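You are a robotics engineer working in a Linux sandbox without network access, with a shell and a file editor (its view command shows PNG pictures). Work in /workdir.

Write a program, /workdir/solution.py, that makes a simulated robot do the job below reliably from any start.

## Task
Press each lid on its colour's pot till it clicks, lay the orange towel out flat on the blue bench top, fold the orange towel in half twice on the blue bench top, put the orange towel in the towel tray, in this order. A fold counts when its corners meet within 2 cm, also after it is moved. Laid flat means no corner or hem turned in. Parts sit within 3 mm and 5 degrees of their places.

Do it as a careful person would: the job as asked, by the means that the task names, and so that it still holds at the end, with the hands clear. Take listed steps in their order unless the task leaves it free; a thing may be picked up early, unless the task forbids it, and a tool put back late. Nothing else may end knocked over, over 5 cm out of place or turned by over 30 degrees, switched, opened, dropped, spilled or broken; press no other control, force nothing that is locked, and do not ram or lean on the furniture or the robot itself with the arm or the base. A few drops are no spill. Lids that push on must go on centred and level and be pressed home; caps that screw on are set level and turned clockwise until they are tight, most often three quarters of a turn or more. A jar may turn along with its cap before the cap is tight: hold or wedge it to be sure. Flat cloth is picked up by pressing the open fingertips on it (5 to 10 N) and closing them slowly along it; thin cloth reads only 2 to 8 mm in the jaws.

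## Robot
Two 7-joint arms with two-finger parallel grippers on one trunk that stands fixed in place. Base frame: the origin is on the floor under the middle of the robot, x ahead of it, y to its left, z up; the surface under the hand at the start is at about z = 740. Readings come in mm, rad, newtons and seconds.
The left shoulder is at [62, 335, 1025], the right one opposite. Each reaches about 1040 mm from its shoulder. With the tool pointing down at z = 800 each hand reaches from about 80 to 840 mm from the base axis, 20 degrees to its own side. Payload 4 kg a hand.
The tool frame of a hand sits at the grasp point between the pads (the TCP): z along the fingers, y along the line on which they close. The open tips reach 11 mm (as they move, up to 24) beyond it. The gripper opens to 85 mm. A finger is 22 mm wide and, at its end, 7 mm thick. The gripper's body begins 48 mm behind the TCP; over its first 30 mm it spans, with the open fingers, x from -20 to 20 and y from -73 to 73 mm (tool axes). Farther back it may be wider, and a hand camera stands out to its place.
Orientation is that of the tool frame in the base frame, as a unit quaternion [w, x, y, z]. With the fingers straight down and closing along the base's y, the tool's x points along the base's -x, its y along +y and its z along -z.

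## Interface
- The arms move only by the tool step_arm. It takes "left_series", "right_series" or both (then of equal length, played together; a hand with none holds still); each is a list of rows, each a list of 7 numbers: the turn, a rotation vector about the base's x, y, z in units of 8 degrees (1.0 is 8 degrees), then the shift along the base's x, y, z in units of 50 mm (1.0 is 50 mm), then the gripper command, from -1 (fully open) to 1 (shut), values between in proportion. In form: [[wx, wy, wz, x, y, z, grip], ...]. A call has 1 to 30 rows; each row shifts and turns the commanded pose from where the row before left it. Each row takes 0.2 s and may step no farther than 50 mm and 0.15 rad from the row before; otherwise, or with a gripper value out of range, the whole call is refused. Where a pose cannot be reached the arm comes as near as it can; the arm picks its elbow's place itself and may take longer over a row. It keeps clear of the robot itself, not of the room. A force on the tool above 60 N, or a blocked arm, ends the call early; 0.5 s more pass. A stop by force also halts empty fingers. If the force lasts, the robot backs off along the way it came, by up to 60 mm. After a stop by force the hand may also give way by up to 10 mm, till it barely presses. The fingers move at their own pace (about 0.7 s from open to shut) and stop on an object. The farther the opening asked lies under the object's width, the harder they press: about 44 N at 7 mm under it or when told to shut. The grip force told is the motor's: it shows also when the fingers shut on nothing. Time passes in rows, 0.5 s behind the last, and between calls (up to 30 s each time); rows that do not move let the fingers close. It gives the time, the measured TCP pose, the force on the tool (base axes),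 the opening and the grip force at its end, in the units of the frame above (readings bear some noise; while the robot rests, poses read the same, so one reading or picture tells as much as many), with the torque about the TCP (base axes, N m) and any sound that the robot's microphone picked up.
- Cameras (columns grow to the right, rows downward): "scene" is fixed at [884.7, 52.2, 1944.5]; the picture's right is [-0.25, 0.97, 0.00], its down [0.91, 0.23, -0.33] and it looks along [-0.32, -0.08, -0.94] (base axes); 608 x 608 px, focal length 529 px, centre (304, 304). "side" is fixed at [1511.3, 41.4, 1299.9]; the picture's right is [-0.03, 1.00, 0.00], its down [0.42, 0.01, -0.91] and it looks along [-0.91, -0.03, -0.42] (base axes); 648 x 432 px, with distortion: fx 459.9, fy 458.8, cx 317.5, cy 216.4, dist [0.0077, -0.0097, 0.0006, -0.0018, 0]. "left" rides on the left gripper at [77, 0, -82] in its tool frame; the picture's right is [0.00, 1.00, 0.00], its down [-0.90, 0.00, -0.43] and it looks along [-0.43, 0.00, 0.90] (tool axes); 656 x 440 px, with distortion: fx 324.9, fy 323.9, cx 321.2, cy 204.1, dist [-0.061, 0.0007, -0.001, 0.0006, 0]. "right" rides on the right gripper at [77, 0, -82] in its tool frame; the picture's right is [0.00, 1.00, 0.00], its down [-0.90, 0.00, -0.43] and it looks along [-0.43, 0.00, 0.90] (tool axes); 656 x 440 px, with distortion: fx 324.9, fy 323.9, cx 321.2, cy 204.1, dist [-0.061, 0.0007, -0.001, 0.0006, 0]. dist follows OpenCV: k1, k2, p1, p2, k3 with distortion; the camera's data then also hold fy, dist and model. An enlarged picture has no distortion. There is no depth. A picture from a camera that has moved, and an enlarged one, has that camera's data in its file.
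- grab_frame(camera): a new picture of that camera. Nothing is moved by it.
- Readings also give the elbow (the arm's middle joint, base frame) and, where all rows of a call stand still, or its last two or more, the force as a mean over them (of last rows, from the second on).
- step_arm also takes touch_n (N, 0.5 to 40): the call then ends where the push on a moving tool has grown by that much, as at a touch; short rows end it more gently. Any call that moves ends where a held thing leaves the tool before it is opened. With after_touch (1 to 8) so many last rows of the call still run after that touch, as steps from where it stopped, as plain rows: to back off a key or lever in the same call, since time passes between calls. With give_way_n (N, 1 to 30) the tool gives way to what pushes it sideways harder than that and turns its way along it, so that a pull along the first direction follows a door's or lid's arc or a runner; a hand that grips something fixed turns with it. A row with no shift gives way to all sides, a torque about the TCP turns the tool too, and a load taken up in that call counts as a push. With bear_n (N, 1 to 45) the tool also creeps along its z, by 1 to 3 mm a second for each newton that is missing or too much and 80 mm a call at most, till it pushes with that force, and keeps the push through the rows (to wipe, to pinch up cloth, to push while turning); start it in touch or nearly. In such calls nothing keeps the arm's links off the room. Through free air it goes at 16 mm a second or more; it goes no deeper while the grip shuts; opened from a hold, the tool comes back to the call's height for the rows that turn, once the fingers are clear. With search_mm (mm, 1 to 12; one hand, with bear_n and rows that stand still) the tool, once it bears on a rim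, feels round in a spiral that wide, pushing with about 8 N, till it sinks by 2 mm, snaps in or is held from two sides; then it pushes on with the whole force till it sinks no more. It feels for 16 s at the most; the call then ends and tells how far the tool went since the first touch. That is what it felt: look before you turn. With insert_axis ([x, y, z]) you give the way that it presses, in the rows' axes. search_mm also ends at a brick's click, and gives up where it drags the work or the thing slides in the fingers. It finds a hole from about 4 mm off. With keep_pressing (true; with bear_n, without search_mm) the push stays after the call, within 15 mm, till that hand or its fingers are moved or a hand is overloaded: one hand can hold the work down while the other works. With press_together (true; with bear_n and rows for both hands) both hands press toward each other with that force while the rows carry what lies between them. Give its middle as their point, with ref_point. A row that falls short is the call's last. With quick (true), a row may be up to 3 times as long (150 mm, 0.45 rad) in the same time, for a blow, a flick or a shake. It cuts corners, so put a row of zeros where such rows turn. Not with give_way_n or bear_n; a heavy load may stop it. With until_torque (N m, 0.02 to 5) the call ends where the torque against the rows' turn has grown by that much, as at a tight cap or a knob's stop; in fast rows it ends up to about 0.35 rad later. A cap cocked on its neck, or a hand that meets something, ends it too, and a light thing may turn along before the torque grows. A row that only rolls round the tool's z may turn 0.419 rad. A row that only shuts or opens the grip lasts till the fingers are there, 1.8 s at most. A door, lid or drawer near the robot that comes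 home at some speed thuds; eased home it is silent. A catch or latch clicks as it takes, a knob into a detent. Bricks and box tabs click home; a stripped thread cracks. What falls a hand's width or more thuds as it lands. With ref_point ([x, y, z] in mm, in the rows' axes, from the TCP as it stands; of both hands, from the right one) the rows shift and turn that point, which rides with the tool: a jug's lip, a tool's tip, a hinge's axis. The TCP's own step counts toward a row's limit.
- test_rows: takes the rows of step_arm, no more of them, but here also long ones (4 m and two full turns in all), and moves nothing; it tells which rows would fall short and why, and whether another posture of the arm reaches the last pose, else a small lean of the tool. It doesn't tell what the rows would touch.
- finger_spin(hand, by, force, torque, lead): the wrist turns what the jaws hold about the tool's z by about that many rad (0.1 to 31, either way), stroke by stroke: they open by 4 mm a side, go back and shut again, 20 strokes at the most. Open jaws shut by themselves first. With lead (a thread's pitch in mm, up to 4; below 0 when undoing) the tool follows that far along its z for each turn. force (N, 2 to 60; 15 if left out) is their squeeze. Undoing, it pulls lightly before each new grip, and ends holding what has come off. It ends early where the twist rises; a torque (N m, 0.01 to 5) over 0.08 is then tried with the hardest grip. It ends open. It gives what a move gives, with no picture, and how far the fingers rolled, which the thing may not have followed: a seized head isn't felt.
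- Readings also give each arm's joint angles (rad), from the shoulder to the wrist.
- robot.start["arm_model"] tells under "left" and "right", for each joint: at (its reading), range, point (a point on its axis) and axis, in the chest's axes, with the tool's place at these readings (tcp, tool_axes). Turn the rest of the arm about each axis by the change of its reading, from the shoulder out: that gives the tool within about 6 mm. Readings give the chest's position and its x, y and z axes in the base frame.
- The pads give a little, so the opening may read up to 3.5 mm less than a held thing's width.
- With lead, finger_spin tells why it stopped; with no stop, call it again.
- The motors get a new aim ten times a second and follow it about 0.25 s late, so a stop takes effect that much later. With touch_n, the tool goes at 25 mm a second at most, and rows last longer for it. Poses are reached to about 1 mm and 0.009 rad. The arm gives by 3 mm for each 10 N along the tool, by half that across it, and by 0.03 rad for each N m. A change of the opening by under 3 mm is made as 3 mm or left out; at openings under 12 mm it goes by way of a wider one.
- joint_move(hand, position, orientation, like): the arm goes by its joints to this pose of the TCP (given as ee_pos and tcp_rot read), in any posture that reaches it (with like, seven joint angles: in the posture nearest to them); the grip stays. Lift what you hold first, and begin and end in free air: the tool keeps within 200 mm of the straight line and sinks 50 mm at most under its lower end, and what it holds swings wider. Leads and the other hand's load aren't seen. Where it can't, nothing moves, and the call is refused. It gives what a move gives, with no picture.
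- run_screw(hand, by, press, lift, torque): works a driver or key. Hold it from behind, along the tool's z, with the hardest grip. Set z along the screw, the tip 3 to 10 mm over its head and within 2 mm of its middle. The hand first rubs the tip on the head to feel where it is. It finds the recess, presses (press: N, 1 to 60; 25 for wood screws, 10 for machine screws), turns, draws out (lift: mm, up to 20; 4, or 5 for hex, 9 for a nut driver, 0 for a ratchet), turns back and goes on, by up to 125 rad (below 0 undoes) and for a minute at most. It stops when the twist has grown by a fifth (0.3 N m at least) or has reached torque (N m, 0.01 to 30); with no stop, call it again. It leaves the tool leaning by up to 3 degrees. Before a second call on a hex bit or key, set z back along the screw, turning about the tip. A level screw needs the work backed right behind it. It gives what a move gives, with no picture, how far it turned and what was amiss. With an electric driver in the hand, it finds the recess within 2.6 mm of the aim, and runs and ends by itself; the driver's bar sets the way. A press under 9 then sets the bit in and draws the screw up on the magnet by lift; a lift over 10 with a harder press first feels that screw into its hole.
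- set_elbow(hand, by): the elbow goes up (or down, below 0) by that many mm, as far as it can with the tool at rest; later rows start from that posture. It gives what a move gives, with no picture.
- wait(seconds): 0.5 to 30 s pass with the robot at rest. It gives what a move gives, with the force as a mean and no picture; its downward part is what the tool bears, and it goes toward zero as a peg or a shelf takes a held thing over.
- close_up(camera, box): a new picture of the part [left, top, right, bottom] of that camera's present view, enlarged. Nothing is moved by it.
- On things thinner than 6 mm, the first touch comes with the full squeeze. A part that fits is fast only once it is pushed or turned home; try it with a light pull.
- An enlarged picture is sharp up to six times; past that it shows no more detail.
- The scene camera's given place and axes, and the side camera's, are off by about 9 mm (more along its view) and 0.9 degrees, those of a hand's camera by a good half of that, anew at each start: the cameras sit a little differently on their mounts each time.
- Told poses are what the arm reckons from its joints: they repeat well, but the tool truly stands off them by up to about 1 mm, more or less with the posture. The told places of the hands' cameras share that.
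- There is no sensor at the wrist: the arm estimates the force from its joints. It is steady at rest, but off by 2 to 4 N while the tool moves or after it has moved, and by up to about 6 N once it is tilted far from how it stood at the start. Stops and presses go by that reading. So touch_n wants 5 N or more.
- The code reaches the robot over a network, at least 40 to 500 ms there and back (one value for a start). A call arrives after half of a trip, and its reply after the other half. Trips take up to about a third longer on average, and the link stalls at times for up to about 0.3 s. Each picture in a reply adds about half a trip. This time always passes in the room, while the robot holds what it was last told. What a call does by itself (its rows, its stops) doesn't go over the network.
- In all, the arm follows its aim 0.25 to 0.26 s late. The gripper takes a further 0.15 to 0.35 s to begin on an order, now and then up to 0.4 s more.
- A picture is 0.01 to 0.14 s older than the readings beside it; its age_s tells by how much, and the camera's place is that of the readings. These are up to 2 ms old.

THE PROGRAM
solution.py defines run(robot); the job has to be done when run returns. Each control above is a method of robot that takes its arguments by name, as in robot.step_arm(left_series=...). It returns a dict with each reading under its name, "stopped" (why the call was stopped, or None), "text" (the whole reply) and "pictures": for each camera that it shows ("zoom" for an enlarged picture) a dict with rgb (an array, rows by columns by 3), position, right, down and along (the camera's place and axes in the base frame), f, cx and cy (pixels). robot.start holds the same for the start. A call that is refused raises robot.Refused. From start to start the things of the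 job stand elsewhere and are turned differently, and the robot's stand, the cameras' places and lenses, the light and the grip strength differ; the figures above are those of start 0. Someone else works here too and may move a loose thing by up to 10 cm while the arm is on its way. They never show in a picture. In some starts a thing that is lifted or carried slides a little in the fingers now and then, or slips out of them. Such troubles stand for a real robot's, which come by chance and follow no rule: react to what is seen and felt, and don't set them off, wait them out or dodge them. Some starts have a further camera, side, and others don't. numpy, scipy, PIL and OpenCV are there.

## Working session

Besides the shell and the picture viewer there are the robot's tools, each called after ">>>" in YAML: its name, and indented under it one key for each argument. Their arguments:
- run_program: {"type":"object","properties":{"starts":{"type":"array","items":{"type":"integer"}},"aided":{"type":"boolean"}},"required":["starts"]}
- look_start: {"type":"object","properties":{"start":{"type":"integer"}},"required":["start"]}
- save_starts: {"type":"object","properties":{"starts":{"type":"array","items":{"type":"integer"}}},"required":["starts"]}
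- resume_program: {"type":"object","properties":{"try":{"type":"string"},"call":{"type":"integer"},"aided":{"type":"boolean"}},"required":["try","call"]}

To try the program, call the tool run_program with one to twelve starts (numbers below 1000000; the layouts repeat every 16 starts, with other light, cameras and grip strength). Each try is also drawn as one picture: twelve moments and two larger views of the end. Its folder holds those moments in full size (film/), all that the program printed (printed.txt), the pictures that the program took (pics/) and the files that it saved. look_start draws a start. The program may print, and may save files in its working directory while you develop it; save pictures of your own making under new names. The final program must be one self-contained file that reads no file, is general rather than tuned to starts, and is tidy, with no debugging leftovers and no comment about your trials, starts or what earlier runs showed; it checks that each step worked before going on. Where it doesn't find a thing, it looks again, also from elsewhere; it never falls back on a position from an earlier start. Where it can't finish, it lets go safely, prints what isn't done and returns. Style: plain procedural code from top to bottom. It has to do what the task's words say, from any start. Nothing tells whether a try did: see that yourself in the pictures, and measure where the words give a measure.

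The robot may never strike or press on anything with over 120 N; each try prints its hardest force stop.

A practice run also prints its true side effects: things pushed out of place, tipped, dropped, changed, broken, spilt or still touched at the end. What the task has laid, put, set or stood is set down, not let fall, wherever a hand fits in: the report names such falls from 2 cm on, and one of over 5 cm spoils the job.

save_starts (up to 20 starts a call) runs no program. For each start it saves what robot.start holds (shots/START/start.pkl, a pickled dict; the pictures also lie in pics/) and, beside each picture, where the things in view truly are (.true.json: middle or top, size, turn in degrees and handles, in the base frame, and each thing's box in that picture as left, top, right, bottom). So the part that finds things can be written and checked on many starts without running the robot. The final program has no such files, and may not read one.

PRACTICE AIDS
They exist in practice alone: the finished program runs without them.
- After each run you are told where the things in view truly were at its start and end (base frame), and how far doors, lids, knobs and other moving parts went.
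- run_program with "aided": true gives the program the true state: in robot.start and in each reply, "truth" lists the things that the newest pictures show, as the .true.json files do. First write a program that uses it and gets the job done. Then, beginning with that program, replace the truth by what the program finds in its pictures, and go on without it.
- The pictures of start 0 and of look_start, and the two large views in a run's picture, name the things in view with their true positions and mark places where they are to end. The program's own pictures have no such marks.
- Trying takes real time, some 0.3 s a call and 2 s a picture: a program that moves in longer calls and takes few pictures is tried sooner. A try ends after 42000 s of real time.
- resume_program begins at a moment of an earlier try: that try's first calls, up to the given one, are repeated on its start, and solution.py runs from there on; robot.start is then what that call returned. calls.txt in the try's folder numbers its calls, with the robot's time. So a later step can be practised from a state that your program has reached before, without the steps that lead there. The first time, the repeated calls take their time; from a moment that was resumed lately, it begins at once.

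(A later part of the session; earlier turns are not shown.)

View /workdir/v/a.png

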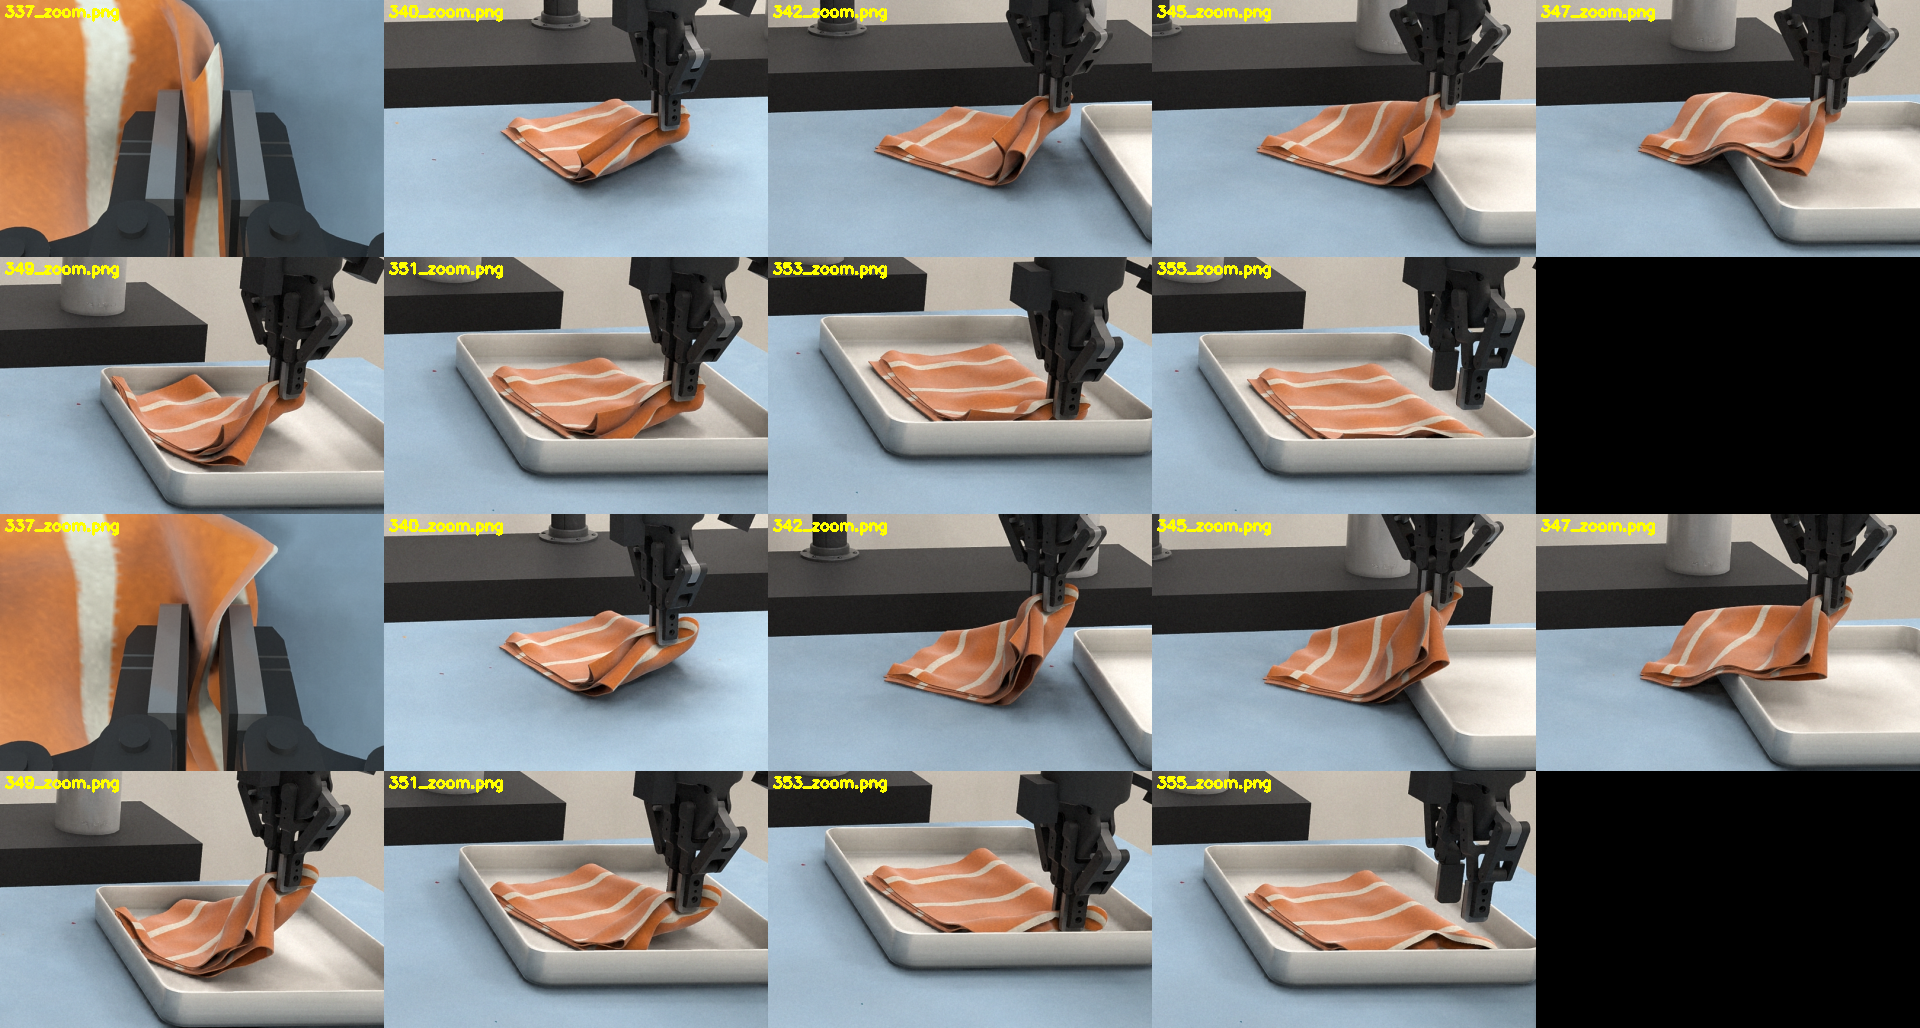

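```bash
cd /workdir && cp -r src src_079 && cat dev/dry.py | head -60; cat dev/tracer.py; cat dev/layouts.py | head -30; cat dev/story.py
```

```text
"""crash check: runs the towel code on stored pictures with a robot that does as told"""
import sys,traceback; sys.path.insert(0,'/workdir/dev')
from viz import *
from solution import *
def fake_move(*legs,step=45,**o):
    for leg in legs:
        for h in HANDS:
            if h in leg: aim[h]=leg[h].copy(); assert aim[h].shape==(7,) and np.isfinite(aim[h]).all()
    state['reply']['time']+=3
    return True
s.move=fake_move; s.thickness=lambda h:4.5; s.reading=lambda h,n:0; s.side_view=lambda:0; s.raise_elbow=lambda h:0; s.report=lambda t:0
s.note=lambda *a:print('   ',*a) if a[0].split()[0] in('ACTION','STAGE','strokes','tray','strip','keeper') else None
def setup():
    state.update(near=330.,middle=20.,twist={},reply={'time':0},deadline=150,rack=(np.array([520.,-250]),heading(0),RACK_HALF),tray=(np.array([537.,434]),heading(-19),TRAY_HALF))
    for h in HANDS: aim[h]=rest_pose(h)
for f in ['012_start1/shot_005','012_start1/shot_056','012_start1/shot_066','012_start0/shot_179','012_start5/shot_140','012_start4/shot_126','022_start1/shot_016','026_start1/shot_013']:
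    v=shot(f'/workdir/runs/{f}.pkl'); s.snap=lambda h:v; setup(); print(f); s.find_tray=lambda x:0
    for fn in (lambda:spread_towel(False),lambda:fold_across(plan_of(v)),lambda:fold_again(plan_of(v)),lambda:put_in_tray(plan_of(v))):
        try: setup(); fn(); print('  ok')
        except (Lost,Trouble) as e: print('  ',type(e).__name__)
v=shot('/workdir/runs/012_start1/shot_066.pkl'); print(find_near_edge())
"""Development wrapper: writes each call, its reply and the truth to trace.txt; keeps pictures with their state."""
import numpy as np, time, pickle, sys, builtins, cv2
class Trace:
    def __init__(s,robot):
        s.r=robot; s.start=robot.start; s.Refused=robot.Refused; s.f=open('trace.txt','w',buffering=1); s.n=0; s.t0=time.time(); s.state=robot.start
    def note(s,*a): s.f.write('## '+' '.join(map(str,a))+'\n')
    def __getattr__(s,name):
        def call(**kw):
            try: r=getattr(s.r,name)(**kw)
            except s.Refused as e:
                s.f.write(f'REFUSED {name} {e}\n'); raise
            s.n+=1
            opts={k:(len(v) if k.endswith('series') else v) for k,v in kw.items() if k not in('like','orientation')}
            fr=sys._getframe(1); who=[]
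            while fr and fr.f_code.co_name!='run' and len(who)<4: who.append(fr.f_code.co_name); fr=fr.f_back
            line=f"{s.n} {name[:4]} {'<'.join(w for w in who if w not in('move','<genexpr>'))} {' '.join(f'{k[:5]}={v}' for k,v in opts.items())}"
            if 'time' in r:
                s.state=r
                line+=f" t={r['time']} real={time.time()-s.t0:.0f}"
                for h in('left','right'):
                    if h+'_series' in kw or kw.get('hand')==h: line+=f"\n     {h[0]} {r[h+'_ee_pos']} F={r[h+'_ft_force']} w={r[h+'_gripper_width']} g={r[h+'_grasp_force']} q={np.round(r[h+'_joint angles'],1).tolist()}"
                ex=[l for l in r['text'].split('\n') if not l.startswith(('time','left_','right_','chest')) and 'joints allow' not in l and not l.startswith('stops so far')]
                if ex: line+='\n     !! '+' | '.join(ex)
                for t in r.get('truth',[]):
                    if t['name']=='orange towel':
                        x=f"\n     towel {np.round(t['own_corners']).astype(int).tolist()} open={t['lies_open']} top={t['top_z']}"
                        if x!=getattr(s,'__dict__').get('lt'): line+=x; s.lt=x
                    elif 'lid' in t['name']:
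                        x=(t['centre'],t['tilt'])
                        if x!=s.__dict__.get(t['name']): line+=f"\n     {t['name']} {x}"; s.__dict__[t['name']]=x
            elif name=='test_rows': line+=' '+r['text']
            for c,p in r['pictures'].items():
                q={k:v for k,v in p.items() if k!='rgb'}; q['jpg']=cv2.imencode('.png',p['rgb'])[1]
                pickle.dump(dict(mount=dict(sys._getframe(1).f_globals.get('mount',{})),cam=q,camera=kw.get('camera'),who=who,truth=r.get('truth'),state={k:v for k,v in s.state.items() if k not in('pictures','text')}),open(f'shot_{s.n:03d}.pkl','wb'))
            s.f.write(line+'\n')
            return r
        return call
def load(f):
    d=pickle.load(open(f,'rb')); d['cam']['rgb']=cv2.imdecode(d['cam'].pop('jpg'),1); return d
import json,glob,numpy as np,cv2
ims=[]
for n in range(16):
    T={}
    for f in sorted(glob.glob(f'/workdir/shots/{n}/pics/*.true.json')):
        T.update({t['name']:t for t in json.load(open(f))['things']})
    b=T['blue bench top']['top']; t=T['tray']; near=b[0]-350
    print(n,'near',near,'by',b[1],'tray',t['top'][:2],t['yaw']+90,'towel',T['orange towel']['centre'][:2], 'rdist',round(np.hypot(t['top'][0]-62,t['top'][1]+335)))
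    im=np.full((280,380,3),255,np.uint8); P=lambda x,y:(int(190-y/4),int(275-x/4))
    cv2.rectangle(im,P(near,b[1]-690),P(near+700,b[1]+690),(200,150,100),1)
    cv2.rectangle(im,P(near+38,b[1]-330),P(near+342,b[1]-270),(0,100,150),-1)
    a=np.radians(t['yaw']); u=np.array([np.cos(a),np.sin(a)]); v=np.array([-u[1],u[0]])
    cv2.polylines(im,[np.array([P(*(np.array(t['top'][:2])+i*120*u+j*150*v)) for i,j in((1,1),(1,-1),(-1,-1),(-1,1))])],True,0,2)
    for s in(1,-1): cv2.circle(im,P(62,335*s),5,0,-1); cv2.circle(im,P(62,335*s),178,(180,180,180),1)
    cv2.circle(im,P(*T['orange towel']['centre'][:2]),25,(0,120,255),-1); cv2.putText(im,str(n),(5,20),0,.6,0,2); ims.append(im)
cv2.imwrite('v/a.png',np.vstack([np.hstack(ims[i:i+4]) for i in range(0,16,4)]))
"""story.py RUNGLOB: the towel part of a trace, short"""
import sys,glob,re,numpy as np
for run in sorted(glob.glob('/workdir/runs/'+sys.argv[1])):
    print('==',run[14:]); t=0; n=0; on=False; tw=None; pre=None; ex=''; head=''
    for l in open(run+'/trace.txt'):
        l=l.rstrip(); m=re.search(r' t=([\d.]+)',l)
        if m: t=float(m[1])
        if re.match(r'\d+ ',l): n=int(l.split()[0]); head=l.split()[2]
        if l.startswith('     towel'): tw=np.array(eval(l[11:l.index('open')]))
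        if l.startswith('## tray'): on=True
        if not on and 'all' not in sys.argv: continue
        c=lambda x:re.sub(r'array|np.float64|\s+(?=[\s\],])|\.(?=[,\] ])|(?<=\[) +','',x)
        if l.startswith('## examine'):
            f=re.findall(r'\]\), array\(\[([^\]]*)\]',l); ex=round(max(map(float,f[0].split(','))),1) if f else None
        elif l.startswith('## pinched'):
            p=np.array(re.search(r'\[([^\]]*)\]',l)[1].split(),float); d=np.linalg.norm(tw[:,:2]-p,axis=1) if tw is not None else [0]
            w=l.split(' w ')[1].split(); print(f'   {n} t{t:.0f} pinch {l.split()[2][0]} c{np.argmin(d)}@{min(d):.0f} flaw {ex} w {w[0]} lean {w[4]} tw {w[6]}'); ex=''
        elif l.startswith('## LOST'): print(n,f't{t:.0f} LOST',re.findall(r'in (\w+)',l))
        elif l.startswith('## peaks'): print('  ',n,'peaks',re.findall(r'\), ([\d.]+), (?:np.float64\()?(-?[\d.]+)\)?, (\d+)\)',l)[:3])
        elif l.startswith('## taut'): print('  ',l[3:].split('[')[0])
        elif l.startswith('## REPORT'):
            if 'overview' in l or 'smoothed' in l: o=eval(l[l.index('[['):]); print('  ',n,l[10:l.index('[[')],[q[2] for q in o])
        elif l.startswith('## shape'):
            x=c(l[9:]); sz=re.findall(r'\[([^\]]*)\]',x)
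            if float(sz[-1].split()[0])<60 and float(x.split()[-1])<7 and x!=pre: print('      shape',x)
            pre=x
        elif l.startswith('## undist'):
            if min(eval(l[15:].replace('None','0')))<.97: print('  ',n,c(l[3:]))
        elif l.startswith(('## ACTION','## STAGE','## strip','## tray','## keeper','## strokes','REF')): print(n,f't{t:.0f}',c(l[3:])[:110])
        elif '!!' in l and 'changed by as much' not in l and 'pushes with' not in l: print('  ',n,head[:40],l.strip()[3:130])
```

```bash
cd /workdir && cat src/30_lids.py
```

```text
# ---------------------------------------------------------------- pots and lids

PAINTS = {"red": (1, 10, 0.42), "yellow": (50, 12, 0.55), "green": (110, 30, 0.35), "purple": (270, 28, 0.35)}
POT_TOP, PAINT_RADIUS = BENCH + 46, 17.9
LID_MIDDLE, LID_RADIUS = BENCH + 9, 24.5
LID_SINK = 6.2   # a lid that has come down this far from its pot's top sits over the rim all round
POT_SIDE_SPOTS = [(480, -420), (720, -420), (420, -620), (650, -620), (450, -220), (720, -220)]


def discs(view, colour, z, radius, tolerance):
    """Centres of the round patches of a colour that would have about that radius at the level z."""
    mask = tinted(view["hsv"], *PAINTS[colour]).astype(np.uint8)
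    centres = []
    for outline in outlines(cv2.morphologyEx(mask, cv2.MORPH_OPEN, np.ones((3, 3))), 120):
        centre, size, scatter = fit_circle(on_level(view, outline, z))
        if abs(size / radius - 1) < tolerance and scatter < 0.055 * radius:
            centres.append(centre)
    return centres


def ring(place, radius, z):
    return [np.append(place + radius * heading(angle), z) for angle in range(0, 360, 15)]


def open_pots(view, colour):
    """Centres of the patches of paint of a colour; the white rim round them tells them from lids."""
    def saturation(centre, radius):
        return np.median(sample(view, view["hsv"][..., 1], ring(centre, radius, POT_TOP)))

    return [centre for centre in discs(view, colour, POT_TOP, PAINT_RADIUS, 0.13)
            if saturation(centre, PAINT_RADIUS + 3) < 0.62 * saturation(centre, 5)]


def lid_at(view, colour, place):
    """Whether a lid's colour shows all round a place on the bench."""
    return sample(view, tinted(view["hsv"], *PAINTS[colour][:2], 0.2), ring(place, 17, BENCH + 12)).mean() > 0.8


def nearest(places, to, within):
    close = [place for place in places if length(place - to) < within]
    return min(close, key=lambda place: length(place - to)) if close else None


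def note_lids(view):
    """Remembers the lids that lie on the bench in this view; gives those seen."""
    seen = {}
    for colour in PAINTS:
        for centre in discs(view, colour, LID_MIDDLE, LID_RADIUS + 0.7, 0.09):
            if all(length(centre - pot) > 45 for pot in state["pots"].values()):
                seen[colour] = centre
    state["lids"].update(seen)
    return seen


def find_pots():
    pots = state["pots"]
    for turn in (0, 70, -70):
        for spot in POT_SIDE_SPOTS:
            view = look("right", spot, POT_TOP, 420, turn)
            for colour in PAINTS:
                for centre in open_pots(view, colour):
                    pots.setdefault(colour, centre)
            if len(pots) == len(PAINTS):
                return
    raise Trouble("not all pots were found")


def calibrate(hand, viewpoints):
    """Finds how a hand's camera sits on its mount by looking at the open pots from several sides.

    The right hand also measures where the pots stand; the left one takes their places as given.
    """
    colours = list(PAINTS)
    pots = np.array([state["pots"][colour] for colour in colours])
    sightings = []
    for count, (offset, distance, turn) in enumerate(viewpoints, 1):
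        view = look(hand, pots.mean(0) + offset, POT_TOP, distance, turn)
        for index, colour in enumerate(colours):
            centre = nearest(open_pots(view, colour), pots[index], 35)
            if centre is not None:
                sightings.append((index, view, np.append(centre, POT_TOP) - view["place"]))
        if count >= 5 and len(sightings) >= 16:
            break
    if len(sightings) < 6:
        raise Trouble(f"the {hand} camera does not see the pots")

    def misfit(guess):
        misses = [guess[:3] / 20, guess[3:6] * 40, guess[6:] * (0.001 if hand == "right" else 10)]
        for index, view, ray in sightings:
            place = view["place"] + view["tool"] @ guess[:3]
            ray = Rotation.from_rotvec(view["tool"] @ guess[3:6]).apply(ray)
            hit = place + ray * (POT_TOP - place[2]) / ray[2]
            misses.append(hit[:2] - pots[index] - guess[6:].reshape(-1, 2)[index])
        return np.concatenate(misses)

    best = least_squares(misfit, np.zeros(6 + pots.size), x_scale="jac", loss="soft_l1").x
    note('calib', hand, len(sightings), np.round(best[:3], 1), np.round(np.degrees(best[3:6]), 2), 'rms', misfit(best)[14:].std().round(2), np.round(pots + best[6:].reshape(-1, 2), 1).tolist())  #dev
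    mount[hand] = best[:6]
    state["pots"] = dict(zip(colours, pots + best[6:].reshape(-1, 2)))


def survey():
    state.update(pots={}, lids={})
    find_pots()
    calibrate("right", [((0, -70), 190, -90), ((0, 40), 260, -80), ((0, 0), 380, 0), ((0, -40), 230, 90),
                        ((0, 70), 190, 80), ((70, 0), 220, 40), ((-70, 0), 220, -40)])
    for spot in POT_SIDE_SPOTS[:2]:
        note_lids(look("right", spot, BENCH, 430))
    park("right")
    move({"right": shifted(aim["right"], [-100, -60, 0])})
    calibrate("left", [((0, 0), 330, 0), ((0, 20), 230, -50), ((0, 0), 280, 60), ((-40, 30), 200, 10),
                       ((60, 30), 260, -20), ((0, 60), 300, 30), ((-60, 0), 320, -60)])
    park("left")


def find_lid(colour):
    """Looks round until the lid is seen on the bench: where it lay last, then all over this side."""
    spots = [state["lids"].pop(colour)] if colour in state["lids"] else []
    for turn in (0, 70, -70):
        for spot in spots + POT_SIDE_SPOTS:
            if colour in note_lids(look("right", spot, BENCH, 430, turn)):
                return
    raise Trouble(f"the {colour} lid was not found")


def lid_grip(colour):
    """The pose that takes a lid by its rim with the most room for the fingers.

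    A far lid is reached by leaning about the closing line, which keeps it level between the pads.
    """
    lid = state["lids"][colour]
    pots = np.array(list(state["pots"].values()))
    middle, along = pots.mean(0), np.linalg.svd(pots - pots.mean(0))[2][0]
    rack = [(middle + along * way, 32, 42) for way in np.arange(-140, 141, 20)]
    others = [(place, LID_RADIUS, 42) for name, place in state["lids"].items() if name != colour]
    obstacles = rack + others + [(pot, LID_RADIUS + 8, 68) for pot in pots]
    choices = []
    for turn in range(-90, 91, 10):
        yaw = bearing("right", lid) + 180 + turn
        closing, across = heading(yaw + 90), heading(yaw + 180)
        room = min(length(np.maximum(np.abs([(place - lid) @ closing, (place - lid) @ across]) - [span, 11], 0))
                   - radius for place, radius, span in obstacles)
        for lean in range(0, 46, 3):
            at = pose(lid, BENCH + 2.5 + 11 * np.sin(np.radians(lean)), yaw, 64, lean * across)
            at[:3] -= tool_axes(at)[:, 2] * tip_reach(2 * LID_RADIUS)
            if within_reach("right", at) and within_reach("right", shifted(at, [0, 0, 90])):
                choices.append((min(room, 15) - 0.3 * lean - 0.02 * abs(turn), at))
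                break
    if not choices:
        raise Trouble(f"the {colour} lid is out of reach")
    return max(choices, key=lambda choice: choice[0])[1]


def holds_lid():
    return abs(reading("right", "gripper_width") - 2 * LID_RADIUS + 1) < 4


def pick_lid(colour):
    """Takes a lid off the bench; gives the pose it was taken in, or None."""
    if colour not in state["lids"]:
        find_lid(colour)
    for _ in range(4):
        expected = state["lids"][colour]
        travel("right", shifted(lid_grip(colour), [0, 0, 90], OPEN))
        if colour not in note_lids(snap("right")):
            if not any(colour in note_lids(look("right", expected, BENCH, 240, turn)) for turn in (60, -60)):
                find_lid(colour)
        if length(state["lids"][colour] - expected) > 15:
            continue
        grip = lid_grip(colour)
        note('lid', colour, np.round(state['lids'][colour], 1), np.round(grip, 1))  #dev
        travel("right", shifted(grip, [0, 0, 24]), height=grip[2] + 70)
        if lid_at(snap("right"), colour, state["lids"][colour]):
            break
    else:
        return None
    move({"right": grip}, step=5, touch_n=7)
    if reading("right", "ee_pos")[2] < grip[2] + 4:
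        set_opening(["right"], 0)
        if holds_lid():
            return grip
        set_opening(["right"], grip[6])
    move({"right": shifted(aim["right"], [0, 0, 90])})
    return None


def heard_click():
    return any("heard" in line and ("snap" in line or "click" in line) for line in state["told"].splitlines())


def bring_lid(colour, grip):
    """Carries the held lid over its pot; gives the pose that has it level with the pot's top, or None."""
    lid, pot = state["lids"][colour], state["pots"][colour]
    turn = wrap(bearing("right", pot) - bearing("right", lid))
    spin = Rotation.from_euler("z", turn, degrees=True).as_matrix()[:2, :2]
    seat = pose(pot + spin @ (grip[:2] - lid), grip[2] + POT_TOP - BENCH, grip[5] + turn, 0, spin @ grip[3:5])
    lifted = shifted(aim["right"], [0, 0, POT_TOP - BENCH + 12])
    if not (move({"right": lifted}, {"right": shifted(seat, [*(45 * heading(seat[5])), 14])}, step=30) and holds_lid()):
        return None
    seen = nearest(open_pots(snap("right"), colour), pot, 120)
    note('pot', colour, np.round(pot, 1), seen)  #dev
    if seen is not None and length(seen - pot) > 3:
        seat = shifted(seat, seen - pot)
        state["pots"][colour] = seen
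    seat = shifted(seat, inject(colour))  #dev
    arrived = move({"right": shifted(seat, [0, 0, 12])}, {"right": shifted(seat, [0, 0, 3])}, step=15)
    return seat if arrived and holds_lid() else None


def seat_lid(seat):
    """Lowers the lid onto its pot, and feels round on the rim if need be; tells whether it sank over the rim."""
    move({"right": shifted(seat, [0, 0, -12])}, step=2, touch_n=6)
    deep_enough = max(seat[2], aim["right"][2] - 0.5) - LID_SINK
    if aim["right"][2] > deep_enough and not heard_click():
        move({"right": aim["right"], "rows": 2}, bear_n=10, search_mm=4, insert_axis=[0, 0, -1])
    note('seated', round(seat[2] - aim['right'][2], 1), np.round(aim['right'][:2] - seat[:2], 1))  #dev
    return heard_click() or aim["right"][2] < deep_enough


def put_lid_back(grip):
    above, near, down = ({"right": shifted(grip, [0, 0, rise], 0)} for rise in (POT_TOP - BENCH + 16, 18, -3))
    move({"right": shifted(aim["right"], [0, 0, 20])}, above, near, step=25)
    move(down, step=3, touch_n=6)


def press_lid_home(colour):
    """Presses the middle of a seated lid with the shut fingertips, harder and harder; tells whether it clicked."""
    pot = state["pots"][colour]
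    on_top = pose(pot, POT_TOP + 5 + tip_reach(0), bearing("right", pot) + 180, 0)
    if not travel("right", shifted(on_top, [0, 0, 30]), height=on_top[2] + 30):
        return False
    set_opening(["right"], 0)
    move({"right": shifted(on_top, [0, 0, 8])}, step=15)
    move({"right": shifted(on_top, [0, 0, -3])}, step=3, touch_n=6)
    for _ in range(10):
        if heard_click() or reading("right", "ft_force")[2] > 47:
            break
        if not move({"right": shifted(aim["right"], [0, 0, -3])}, step=1.5):
            break
    clicked = heard_click()
    move({"right": shifted(on_top, [0, 0, 60])})
    return clicked


def cap_pot(colour):
    """Puts a lid on its pot and presses it till it clicks; a lid that does not seat is set down and taken afresh."""
    for _ in range(6):
        grip = pick_lid(colour)
        if grip is None:
            continue
        seat = bring_lid(colour, grip)
        seated = seat is not None and seat_lid(seat)
        clicked = seated and heard_click()
        if not seated and holds_lid():
            put_lid_back(grip)
        set_opening(["right"], grip[6])
        move({"right": shifted(aim["right"], [0, 0, 45 if seated else 90])})
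        if seated and (clicked or press_lid_home(colour) or press_lid_home(colour)):
            del state["lids"][colour]
            return
    raise Trouble(f"the {colour} lid did not click onto its pot")


def cap_pots():
    survey()
    for colour in PAINTS:
        cap_pot(colour)
    park("right")
def inject(colour):  #dev
    if not state.get('inject') or colour in state.setdefault('injected', []): return [0, 0]  #dev
    state['injected'].append(colour); way = state['inject'] * heading(np.random.default_rng().uniform(0, 360)); note('inject', np.round(way, 1)); return way  #dev
```

```bash
cd /workdir && diff src_038/60_spread.py src/60_spread.py; python3 dev/story.py '038_*' | cut -c1-150 | head -330
```

```text
83c83
<         if corner["woven"] and corner["hem"] @ unit(to_keeper) > 0.88 and 185 < length(to_keeper) < HEM_SPAN + 4:
---
>         if corner["woven"] and corner["hem"] @ unit(to_keeper) > 0.88 and 155 < length(to_keeper) < TOWEL_WIDTH + 5:
125c125
<     at_edge = outline[outline[:, 0] < state["near"] + 12]
---
>     at_edge = outline[outline[:, 0] < state["near"] + 22]
155c155
<     return full_size and shape["ends"].max() < 11 and shape["gaps"].max() < 9 and shape["stray"] < 2.5
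---
>     return full_size and shape["ends"].max() < 14 and shape["gaps"].max() < 9 and shape["stray"] < 2.5
== 038_start100
155 t230 tray [592 424] -20 [300 224]
158 t233 tray [593 429] -20 [300 235]
161 t238 strip 271.0 [-269 265]
   164 overview hems 88 176 sides 165 127 diag 107 248 top 799.0 open 0.28  [1, 16, 1, 1]
164 t240 ACTION 0 []
   173 t264 pinch r c3@16 flaw 0.9 w 2.3 lean 0 tw -165
178 t280 keeper right False 2.3 [0.6, 1.3]
   189 overview hems 69 50 sides 213 96 diag 165 145 top 790.0 open 0.24  [1, 1, 12, 24]
189 t300 ACTION 0 []
   197 t318 pinch l c1@56 flaw 0.6 w 2.3 lean 0 tw 10
202 t334 keeper left True 2.3 [0.9, 0.7]
   210 t348 pinch r c3@14 flaw 0.7 w 0.0 lean 0 tw -51
   221 t366 pinch r c3@14 flaw 0.5 w 0.0 lean 0 tw -49
   232 t392 pinch r c2@7 flaw 0.7 w 2.0 lean 0 tw -142
   taut True 279 
   241 raise_elbow<lay_as_triangle<take_hem_by_ left hand out of reach, approached as far as the arm can: row 1
   244 peaks [('0.4', '0.35', '361'), ('0.5', '0.92', '141'), ('1.5', '0.92', '128')]
   251 overview hems 139 59 sides 248 370 diag 275 360 top 785.0 open 0.51  [2, 1, 2, 8]
== 038_start101
152 t232 tray [522 336] 21 [300 241]
155 t237 strip 270.0 [-318 171]
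   161 overview hems 88 211 sides 179 144 diag 134 263 top 790.0 open 0.28  [1, 11, 1, 1]
161 t242 ACTION 0 []
   169 t256 pinch l c0@52 flaw 0.8 w 2.1 lean 0 tw -168
174 t270 keeper left False 2.1 [0.6]
   184 overview hems 153 78 sides 147 107 diag 224 78 top 815.0 open 0.21  [4, 1, 1, 1]
184 t285 ACTION 0 []
   192 t307 pinch l c2@10 flaw 0.5 w 2.3 lean 0 tw -177
198 t324 keeper left True 2.3 [1.4, 1.0]
   206 t342 pinch r c3@41 flaw 1.3 w 5.5 lean 1 tw -148
   taut True 279 
   215 raise_elbow<lay_as_triangle<take_hem_by_ left hand out of reach, approached as far as the arm can: row 1
   218 peaks [('0.7', '1.0', '295'), ('1.2', '0.29', '19'), ('1.8', '0.96', '431')]
   229 overview hems 261 278 sides 219 288 diag 458 246 top 783.0 open 0.73  [13, 1, 1, 2]
229 t386 ACTION 0 [[(([423, -334]), 1.0), (([367, -57]), 2.0)]]
   235 t406 pinch l c1@5 flaw  w 3.9 lean 8 tw -180
   235 t406 pinch r c0@23 flaw  w 2.3 lean 6 tw 150
   238 tauten<lay_from_hem<spread_towel stopped in row 8 (left hand): the held thing left the tool; the commanded pose is now the measured one
   taut True 252 
239 t418 LOST ['lay_from_hem', 'carry']
   249 overview hems 81 179 sides 257 234 diag 293 178 top 796.0 open 0.25  [23, 4, 1, 3]
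== 038_start102
317 t535 tray [550 356] 11 [300 240]
320 t541 strip 270.0 [-270 210]
   326 overview hems 89 163 sides 150 136 diag 124 231 top 801.0 open 0.24  [1, 17, 1, 1]
326 t546 ACTION 0 []
   331 cross<travel<look right hand out of reach, approached as far as the arm can: row 12 (row 12: joint 1 at its end (1 is at the shoulder); short b
   332 raise_elbow<travel<look<take_corner left hand out of reach, approached as far as the arm can: row 1
   333 raise_elbow<travel<look<take_corner right hand out of reach, approached as far as the arm can: row 1
   334 cross<travel<look right hand out of reach, approached as far as the arm can: row 1 (row 1: joint 1 at its end (1 is at the shoulder); short by 
   344 t588 pinch r c0@24 flaw 1.8 w 0.8 lean 0 tw -90
   355 t612 pinch r c0@31 flaw 1.4 w 1.9 lean 0 tw -90
360 t626 keeper right False 1.6 [0.6, 1.8]
   372 overview hems 137 174 sides 134 168 diag 274 135 top 798.0 open 0.29  [11, 1, 1, 1]
372 t657 ACTION 0 []
   381 t683 pinch l c2@34 flaw 0.4 w 2.4 lean 0 tw -3
386 t697 keeper left True 1.9 [0.6, 0.8, 3.7]
   394 t712 pinch r c1@47 flaw 0.6 w 1.9 lean 0 tw -133
   taut False 392 
   403 raise_elbow<lay_as_triangle<take_hem_by_ left hand out of reach, approached as far as the arm can: row 1
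   406 peaks [('0.4', '-0.0', '357'), ('0.4', '1.0', '161'), ('0.6', '0.49', '435')]
   413 overview hems 169 117 sides 385 325 diag 407 261 top 768.0 open 0.48  [12, 1, 25, 1]
== 038_start103
173 t256 tray [630 355] -11 [301 241]
176 t261 strip 325.0 [-268 208]
   182 overview hems 87 183 sides 163 114 diag 87 249 top 800.0 open 0.28  [1, 13, 1, 1]
182 t266 ACTION 0 []
   191 t292 pinch r c3@22 flaw 0.5 w 2.5 lean 8 tw -175
196 t308 keeper right True 2.5 [0.6, 0.8]
   204 t329 pinch l c1@62 flaw 0.7 w 2.5 lean 0 tw 139
   taut True 366 
   213 raise_elbow<lay_as_triangle<take_hem_by_ right hand out of reach, approached as far as the arm can: row 1
   216 peaks [('0.4', '-0.12', '323'), ('0.6', '1.0', '242'), ('1.0', '1.0', '393')]
   224 t369 pinch l c2@23 flaw 0.6 w 2.5 lean 0 tw -178
   taut False 256 
   237 overview hems 290 293 sides 357 350 diag 452 464 top 754.0 open 0.81  [14, 1, -92, -92]
      shape [497 -27] 2 [334.2 286.2] [3 6.9] [4.5 0.7 1.6 2.6] 1.4
237 t399 ACTION draw
   247 overview hems 286 296 sides 434 436 diag 521 526 top 754.0 open 0.99  [14, 1, 1, 1]
      shape [560 -30] 0 [433.4 288.8] [4.7 3.4] [3.3 1.8 3.4 0.5] 1.4
247 t422 STAGE flat
   257 t441 pinch l c2@197 flaw  w 2.5 lean 4 tw 180
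   257 t441 pinch r c3@199 flaw  w 2.5 lean 4 tw 180
   267 overview hems 295 298 sides 3 5 diag 300 293 top 751.0 open 0.5  [1, 1, 2, 3]
267 t462 STAGE fold1
      shape [468 -28] 89 [293.5 208.8] [3.9 1.1] [3.6 3 0.7 0.9] 1.3
   277 t486 pinch l c1@226 flaw  w 2.5 lean 0 tw 0
   277 t486 pinch r c1@129 flaw  w 2.5 lean 12 tw -180
   281 t503 pinch l c3@223 flaw  w 3.1 lean 0 tw 0
   281 t503 pinch r c2@117 flaw  w 4.0 lean 12 tw 180
   291 overview hems 6 19 sides 15 6 diag 7 21 top 767.0 open 0.27  [2, 3, 4, 1]
291 t524 STAGE fold2
294 t527 tray [630 355] -11 [301 241]
      shape [469 -8] 1 [211.2 152.5] [1.7 3.8] [4.3 2.7 0.3 2.5] 1.2
   300 undisturbed [(0.967), (1.0)]
   303 t554 pinch l c3@225 flaw  w 3.1 lean 0 tw 0
   303 t554 pinch r c3@122 flaw  w 2.8 lean 12 tw 180
   310 overview hems 6 11 sides 14 15 diag 10 20 top 762.0 open 0.27  [3, 3, 5, 1]
      shape [470 -7] -1 [211.6 154.4] [8.6 4.7] [4.7 9.9 5.2 4.3] 1.3
   316 undisturbed [(0.949), (1.0)]
   320 overview hems 6 11 sides 14 15 diag 10 20 top 762.0 open 0.27  [3, 3, 5, 1]
      shape [470 -7] -1 [211.6 154.6] [8.8 5.3] [3.9 10.1 5.1 4.1] 1.2
   326 undisturbed [(0.945), (1.0)]
   330 overview hems 6 11 sides 14 15 diag 10 20 top 762.0 open 0.27  [3, 3, 5, 1]
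      shape [470 -7] -1 [211.4 154.3] [8.8 5] [3.8 10 4.9 4.2] 1.4
   336 undisturbed [(0.941), (1.0)]
   340 overview hems 6 11 sides 14 15 diag 10 20 top 762.0 open 0.27  [3, 3, 5, 1]
340 t624 LOST ['see_to_towel', 'put_in_tray']
   346 overview hems 6 11 sides 14 15 diag 10 20 top 762.0 open 0.27  [3, 3, 5, 1]
      shape [469 -8] 0 [208.9 152.5] [11.5 4.9] [4.4 9.8 5.7 5.3] 1.5
== 038_start105
151 t215 tray [592 321] -5 [300 226]
154 t217 tray [592 329] -5 [301 240]
157 t222 strip 321.0 [-370 197]
   163 overview hems 92 194 sides 158 81 diag 66 248 top 799.0 open 0.29  [1, 18, 1, 1]
163 t227 ACTION 0 []
   172 t252 pinch r c3@19 flaw 0.8 w 2.9 lean 0 tw -164
177 t266 keeper right True 2.9 [0.4, 2.0, 3.3]
   185 t284 pinch l c1@44 flaw 0.4 w 2.9 lean 0 tw 133
   taut False 388 
   194 raise_elbow<lay_as_triangle<take_hem_by_ right hand out of reach, approached as far as the arm can: row 1
   197 peaks [('0.5', '-0.03', '348'), ('0.6', '1.0', '214'), ('0.9', '0.78', '406')]
   205 t325 pinch l c2@24 flaw 0.4 w 2.9 lean 0 tw -178
   taut False 256 
   218 overview hems 291 279 sides 347 359 diag 460 447 top 749.0 open 0.79  [5, 1, -93, -85]
      shape [492 -81] 2 [331.6 284.9] [2.4 10.8] [6.1 2.3 1.6 0.3] 1.4
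218 t355 ACTION draw
   228 overview hems 285 291 sides 435 435 diag 523 520 top 751.0 open 1.0  [4, 1, 1, 1]
      shape [555 -90] 1 [430.4 287.8] [0.1 3.7] [4 2.7 7.2 0.4] 1.5
228 t377 STAGE flat
   238 t401 pinch l c2@196 flaw  w 2.9 lean 4 tw -180
   238 t401 pinch r c3@195 flaw  w 2.5 lean 4 tw 180
   248 overview hems 294 292 sides 8 6 diag 300 286 top 752.0 open 0.5  [1, 1, 3, 3]
248 t423 STAGE fold1
      shape [465 -88] -90 [291.7 208.2] [3.1 0.7] [0.5 0.4 3.9 6] 1.4
   258 t451 pinch l c3@223 flaw  w 4.0 lean 0 tw 0
   258 t451 pinch r c3@128 flaw  w 2.9 lean 12 tw -180
   262 t462 pinch l c1@219 flaw  w 4.0 lean 0 tw 0
   262 t462 pinch r c2@108 flaw  w 2.9 lean 12 tw -180
   265 withdraw<undo_pinch<pinch_both_layers stopped in row 3 (right hand): the held thing left the tool; the commanded pose is now the measured one
   269 overview hems 292 250 sides 7 41 diag 257 285 top 759.0 open 0.5  [1, 1, 1, 3]
      shape [460 -81] -89 [291.3 208.7] [0.9 0.5] [8.1 7.4 21.9 1.8] 2.6
269 t478 LOST ['see_to_towel', 'fold_again']
   275 overview hems 292 250 sides 7 41 diag 257 285 top 759.0 open 0.5  [1, 1, 1, 3]
      shape [460 -80] 91 [290.5 207.9] [1.9 4.8] [21.2 2.3 8.9 1.8] 2.4
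== 038_start106
168 t289 tray [672 252] 0 [296 231]
171 t293 strip 370.0 [-320 132]
   174 overview hems 86 184 sides 160 127 diag 91 245 top 795.0 open 0.28  [1, 18, 1, 1]
174 t296 ACTION 0 [[(([476, 34]), 0.6), (([689, -41]), 0.9)], [(([689, -41]), 0.9), (([476, 34]), 0.6)]]
   180 t325 pinch l c3@31 flaw  w 2.4 lean 24 tw -173
   180 t325 pinch r c2@29 flaw  w 2.4 lean 2 tw -172
   taut True 189 
   193 overview hems 193 251 sides 360 337 diag 439 381 top 763.0 open 0.67  [1, 1, -123, -96]
      shape [523 -99] -2 [312.2 256.6] [30.2 33] [2.4 2.1 10.3 9.2] 4.5
193 t358 ACTION 1 [[(([668, -214]), 0.4), (([693, 17]), 0.5)], [(([693, 17]), 0.5), (([668, -214]), 0.4)]]
   199 t382 pinch l c0@19 flaw  w 2.4 lean 16 tw 172
   199 t382 pinch r c1@14 flaw  w 3.6 lean 18 tw 173
   taut True 194 
   216 overview hems 273 290 sides 339 346 diag 450 436 top 750.0 open 0.71  [-120, -140, 1, 1]
      shape [515 -133] -6 [300.6 285.2] [25.9 3.7] [5 2.9 1.3 4.9] 1.6
216 t425 ACTION draw
   226 overview hems 294 291 sides 433 431 diag 521 523 top 750.0 open 0.98  [1, 2, 1, 1]
      shape [607 -90] 0 [431.7 286.7] [3.6 8.3] [3.7 3.9 3.8 1.4] 1.5
226 t455 STAGE flat
   236 t480 pinch l c3@199 flaw  w 2.4 lean 4 tw 180
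   236 t480 pinch r c1@200 flaw  w 2.8 lean 4 tw 180
   246 overview hems 293 296 sides 4 3 diag 295 294 top 752.0 open 0.51  [8, 9, 9, 6]
246 t503 STAGE fold1
      shape [510 -95] -89 [291.5 215.7] [2.1 2.7] [0.8 0.6 3.6 1.1] 1.2
   256 t529 pinch l c3@229 flaw  w 4.8 lean 0 tw 0
   256 t529 pinch r c0@119 flaw  w 2.4 lean 12 tw 180
   260 t543 pinch l c3@219 flaw  w 5.2 lean 0 tw 0
   260 t543 pinch r c0@104 flaw  w 4.4 lean 12 tw 180
   270 overview hems 9 17 sides 38 28 diag 33 32 top 768.0 open 0.28  [4, 3, 1, 17]
270 t566 STAGE fold2
273 t571 tray [670 255] 0 [299 236]
      shape [502 -74] 1 [215.7 159.5] [6.1 22.3] [2.8 21.4 4.8 1] 3.1
273 t571 LOST ['see_to_towel', 'put_in_tray']
   279 overview hems 9 17 sides 38 28 diag 33 32 top 768.0 open 0.28  [4, 3, 1, 17]
      shape [502 -73] 1 [215.2 157.3] [1.1 23.6] [9.1 20.6 4.8 0.8] 4.4
== 038_start107
145 t224 tray [454 347] 5 [300 241]
148 t229 strip 271.0 [-321 214]
   154 overview hems 81 184 sides 165 144 diag 104 245 top 800.0 open 0.24  [1, 11, 1, 1]
154 t236 ACTION 0 []
   163 t262 pinch r c3@30 flaw 1.2 w 2.4 lean 0 tw -157
168 t276 keeper right False 2.4 [0.6]
   180 overview hems 175 76 sides 58 192 diag 30 211 top 794.0 open 0.29  [3, 9, 7, 8]
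180 t306 ACTION 0 []
   189 t334 pinch l c1@24 flaw 1.0 w 2.4 lean 0 tw -161
194 t349 keeper left False 2.4 [1.1]
   202 t370 pinch r c3@37 flaw 1.1 w 3.2 lean 0 tw -173
   taut False 387 
   211 raise_elbow<lay_as_triangle<take_hem_by_ left hand out of reach, approached as far as the arm can: row 1
   214 peaks [('0.4', '0.99', '239'), ('0.5', '0.09', '308'), ('1.1', '1.0', '372')]
   222 t416 pinch r c0@21 flaw 0.3 w 2.4 lean 0 tw 174
   taut False 257 
   235 overview hems 286 287 sides 352 348 diag 456 448 top 756.0 open 0.75  [-97, -116, 1, 16]
      shape [431 -39] 2 [320.6 284.7] [12 2.4] [0.6 2.3 0.6 5.5] 1.3
235 t448 ACTION draw
   245 overview hems 292 282 sides 431 434 diag 521 517 top 754.0 open 0.98  [1, 5, 1, 14]
      shape [522 -48] -2 [430.4 288] [1.2 11.5] [1.6 5.5 2.4 3.3] 1.4
245 t472 ACTION smooth
245 t472 strokes -1 []
245 t472 strokes 1 []
   248 overview hems 292 282 sides 431 434 diag 521 517 top 754.0 open 0.98  [1, 5, 1, 14]
      shape [521 -48] -2 [430.4 288.1] [0.4 11.3] [1.5 5.1 2.3 3.6] 1.3
== 038_start108
310 t437 tray [666 263] -6 [300 240]
313 t442 strip 371.0 [-321 129]
   319 overview hems 92 192 sides 162 112 diag 112 246 top 800.0 open 0.24  [1, 18, 1, 1]
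319 t447 ACTION 0 []
   328 t474 pinch r c3@27 flaw 0.6 w 2.4 lean 0 tw -172
333 t489 keeper right True 2.0 [0.4, 2.3, 2.4]
   341 t504 pinch l c1@67 flaw 0.3 w 1.5 lean 0 tw 134
   taut False 390 
   350 raise_elbow<lay_as_triangle<take_hem_by_ right hand out of reach, approached as far as the arm can: row 1
   353 peaks [('0.4', '0.05', '328'), ('0.6', '0.97', '227'), ('1.5', '-0.6', '48')]
   361 t546 pinch l c2@25 flaw 0.6 w 2.8 lean 6 tw -178
   taut False 255 
   374 overview hems 292 289 sides 351 357 diag 457 459 top 753.0 open 0.79  [13, 1, -91, -94]
      shape [541 -92] 0 [331.9 285.4] [0.2 8.4] [3.2 0.6 1 2.6] 1.4
374 t577 ACTION draw
   384 overview hems 288 294 sides 432 435 diag 518 526 top 754.0 open 1.0  [14, 1, 1, 1]
      shape [608 -96] 0 [430.1 287.5] [2.5 2.5] [3.2 3.3 3.1 0.4] 1.9
384 t601 STAGE flat
   394 t624 pinch l c2@195 flaw  w 2.4 lean 4 tw -180
   394 t624 pinch r c3@197 flaw  w 2.0 lean 4 tw -180
   404 overview hems 296 295 sides 2 2 diag 296 295 top 752.0 open 0.51  [1, 1, 3, 2]
404 t645 STAGE fold1
      shape [507 -96] 89 [290.8 208.4] [3.5 0.1] [4.4 3.8 0.6 0.5] 1.4
   414 t670 pinch l c2@230 flaw  w 5.2 lean 0 tw 0
   414 t670 pinch r c2@129 flaw  w 2.4 lean 12 tw 180
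   418 t682 pinch l c2@220 flaw  w 3.6 lean 0 tw 0
   418 t682 pinch r c2@101 flaw  w 3.6 lean 12 tw 180
   428 overview hems 9 6 sides 25 39 diag 30 34 top 768.0 open 0.28  [4, 2, 1, 1]
428 t703 STAGE fold2
431 t706 tray [666 262] -5 [300 239]
      shape [506 -77] -1 [214.5 158.1] [10.4 24] [9.1 16.3 4 2] 3.2
431 t706 LOST ['see_to_towel', 'put_in_tray']
   437 overview hems 9 6 sides 25 39 diag 30 34 top 768.0 open 0.28  [4, 2, 1, 1]
      shape [507 -77] -1 [215.4 156.2] [9.3 23.2] [10.8 14.4 4.6 1.4] 2.6
== 038_start109
148 t220 tray [570 155] 4 [300 239]
151 t224 strip 369.0 [-421 26]
   159 overview hems 92 205 sides 159 99 diag 100 246 top 799.0 open 0.27  [1, 27, 1, 1]
159 t247 ACTION 0 []
   167 t262 pinch l c2@34 flaw 1.2 w 2.8 lean 18 tw -19
172 t278 keeper left False 2.3 [0.4, 2.0]
   183 overview hems 212 132 sides 253 94 diag 281 169 top 795.0 open 0.25  [1, 2, 33, 6]
183 t299 ACTION 0 []
   191 t321 pinch r c0@24 flaw 0.4 w 2.3 lean 0 tw -4
196 t336 keeper right True 2.3 [1.2, 1.8]
   204 t352 pinch l c2@45 flaw 1.4 w 3.2 lean 8 tw -153
   taut False 385 
   213 raise_elbow<lay_as_triangle<take_hem_by_ right hand out of reach, approached as far as the arm can: row 1
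   216 peaks [('0.4', '1.0', '216'), ('1.2', '0.95', '407'), ('1.3', '0.99', '392')]
   224 t395 pinch l c1@22 flaw 0.4 w 2.3 lean 16 tw -178
   taut False 258 
   237 overview hems 290 287 sides 349 349 diag 458 447 top 752.0 open 0.78  [-95, -92, 1, 1]
      shape [540 -191] 1 [321.1 283] [3.9 2.9] [4.7 1.8 0.7 0.6] 1.4
== 038_start110
149 t223 tray [572 275] -13 [301 228]
152 t227 strip 270.0 [-370 124]
   160 overview hems 122 195 sides 207 81 diag 93 275 top 797.0 open 0.29  [1, 1, 1, 1]
160 t250 ACTION 0 []
   169 t271 pinch r c1@21 flaw 0.6 w 2.5 lean 0 tw -7
174 t287 keeper right True 2.5 [0.8, 2.4, 0.9]
   182 t307 pinch l c3@54 flaw 0.4 w 2.5 lean 0 tw 132
   taut True 349 
   191 raise_elbow<lay_as_triangle<take_hem_by_ right hand out of reach, approached as far as the arm can: row 1
   194 peaks [('0.3', '1.0', '232'), ('0.7', '-0.14', '301'), ('1.2', '-0.18', '346')]
   202 t350 pinch l c0@24 flaw 0.3 w 2.5 lean 0 tw -178
   taut False 256 
   215 overview hems 291 292 sides 351 342 diag 457 449 top 747.0 open 0.76  [-106, -106, 1, 2]
      shape [430 -123] 0 [325.5 285.6] [0.7 6.2] [3.6 3.4 1.3 3.8] 1.6
215 t384 ACTION draw
   225 overview hems 295 287 sides 435 434 diag 524 522 top 748.0 open 0.99  [4, 2, 1, 2]
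      shape [521 -121] 0 [431.8 287.7] [3.1 8.1] [3.5 3.1 5.2 1.1] 1.6
225 t409 STAGE flat
   231 undisturbed [(0.957), (1.0)]
   235 t429 pinch l c3@201 flaw  w 2.5 lean 4 tw -180
   235 t429 pinch r c2@200 flaw  w 2.5 lean 4 tw 180
   245 overview hems 295 295 sides 8 9 diag 301 290 top 756.0 open 0.51  [5, 3, 1, 1]
245 t451 STAGE fold1
      shape [473 -121] 87 [292.9 216.5] [5.1 2.6] [2.9 6.3 1.9 9.4] 1.4
   255 t472 pinch l c1@224 flaw  w 3.9 lean 0 tw 0
   255 t472 pinch r c0@132 flaw  w 2.5 lean 12 tw -180
   259 t485 pinch l c0@218 flaw  w 4.8 lean 0 tw 0
   259 t485 pinch r c0@84 flaw  w 3.6 lean 12 tw 180
   269 overview hems 14 2 sides 42 30 diag 40 31 top 766.0 open 0.28  [7, 1, 1, 2]
269 t505 STAGE fold2
272 t509 tray [573 280] -13 [301 238]
      shape [470 -106] 0 [215.1 160.1] [17 18.6] [1.7 21.4 3.9 2.3] 4.2
272 t509 LOST ['see_to_towel', 'put_in_tray']
   278 overview hems 14 2 sides 42 30 diag 40 31 top 766.0 open 0.28  [7, 1, 1, 2]
      shape [468 -107] 0 [212.7 157.1] [18.5 16.1] [3 21.1 4.7 5.7] 4.2
== 038_start97
167 t307 tray [536 434] -19 [301 241]
170 t312 strip 320.0 [-222 273]
   173 overview hems 88 218 sides 196 133 diag 142 270 top 797.0 open 0.26  [1, 22, 1, 1]
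173 t316 ACTION 0 []
   182 t346 pinch r c3@23 flaw 0.3 w 2.7 lean 0 tw 180
187 t363 keeper right True 2.7 [1.0, 1.1]
   195 t385 pinch l c0@34 flaw 0.9 w 2.7 lean 0 tw 144
   197 tauten<lay_as_triangle<take_hem_by_trian stopped in row 30 (right hand): the held thing left the tool; the commanded pose is now the measured o
   taut True 385 
198 t400 LOST ['lay_as_triangle', 'carry']
   207 overview hems 111 61 sides 28 134 diag 57 139 top 795.0 open 0.2  [5, 31, 1, 1]
207 t421 ACTION 0 []
   215 t442 pinch l c1@48 flaw 1.4 w 0.0 lean 0 tw 90
   226 t471 pinch l c1@36 flaw 1.5 w 4.1 lean 0 tw 90
231 t488 keeper left False 3.6 []
   241 overview hems 114 128 sides 59 78 diag 82 173 top 794.0 open 0.2  [3, 11, 1, 1]
== 038_start99
160 t267 tray [441 380] 11 [300 240]
163 t273 strip 223.0 [-219 234]
   166 overview hems 87 182 sides 153 112 diag 111 235 top 792.0 open 0.25  [1, 8, 27, 1]
166 t275 ACTION 0 []
   175 t305 pinch r c3@15 flaw 0.6 w 2.6 lean 0 tw 12
181 t323 keeper right True 2.6 [1.0, 1.3, 2.4]
   189 t345 pinch l c1@40 flaw 1.4 w 2.6 lean 0 tw 48
   taut False 388 
   198 raise_elbow<lay_as_triangle<take_hem_by_ right hand out of reach, approached as far as the arm can: row 1
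   201 peaks [('0.5', '-0.03', '349'), ('1.2', '0.57', '33'), ('1.6', '-0.07', '402')]
   209 overview hems 250 200 sides 352 207 diag 167 371 top 773.0 open 0.6  [1, 4, 1, 3]
      shape [550 70] -57 [302 357.2] [296.9 76.5] [4.1 54.9 7.5 83.5] 6.9
209 t388 ACTION 0 [[(([345, 85]), 0.6), (([508, 231]), 2.0)]]
```

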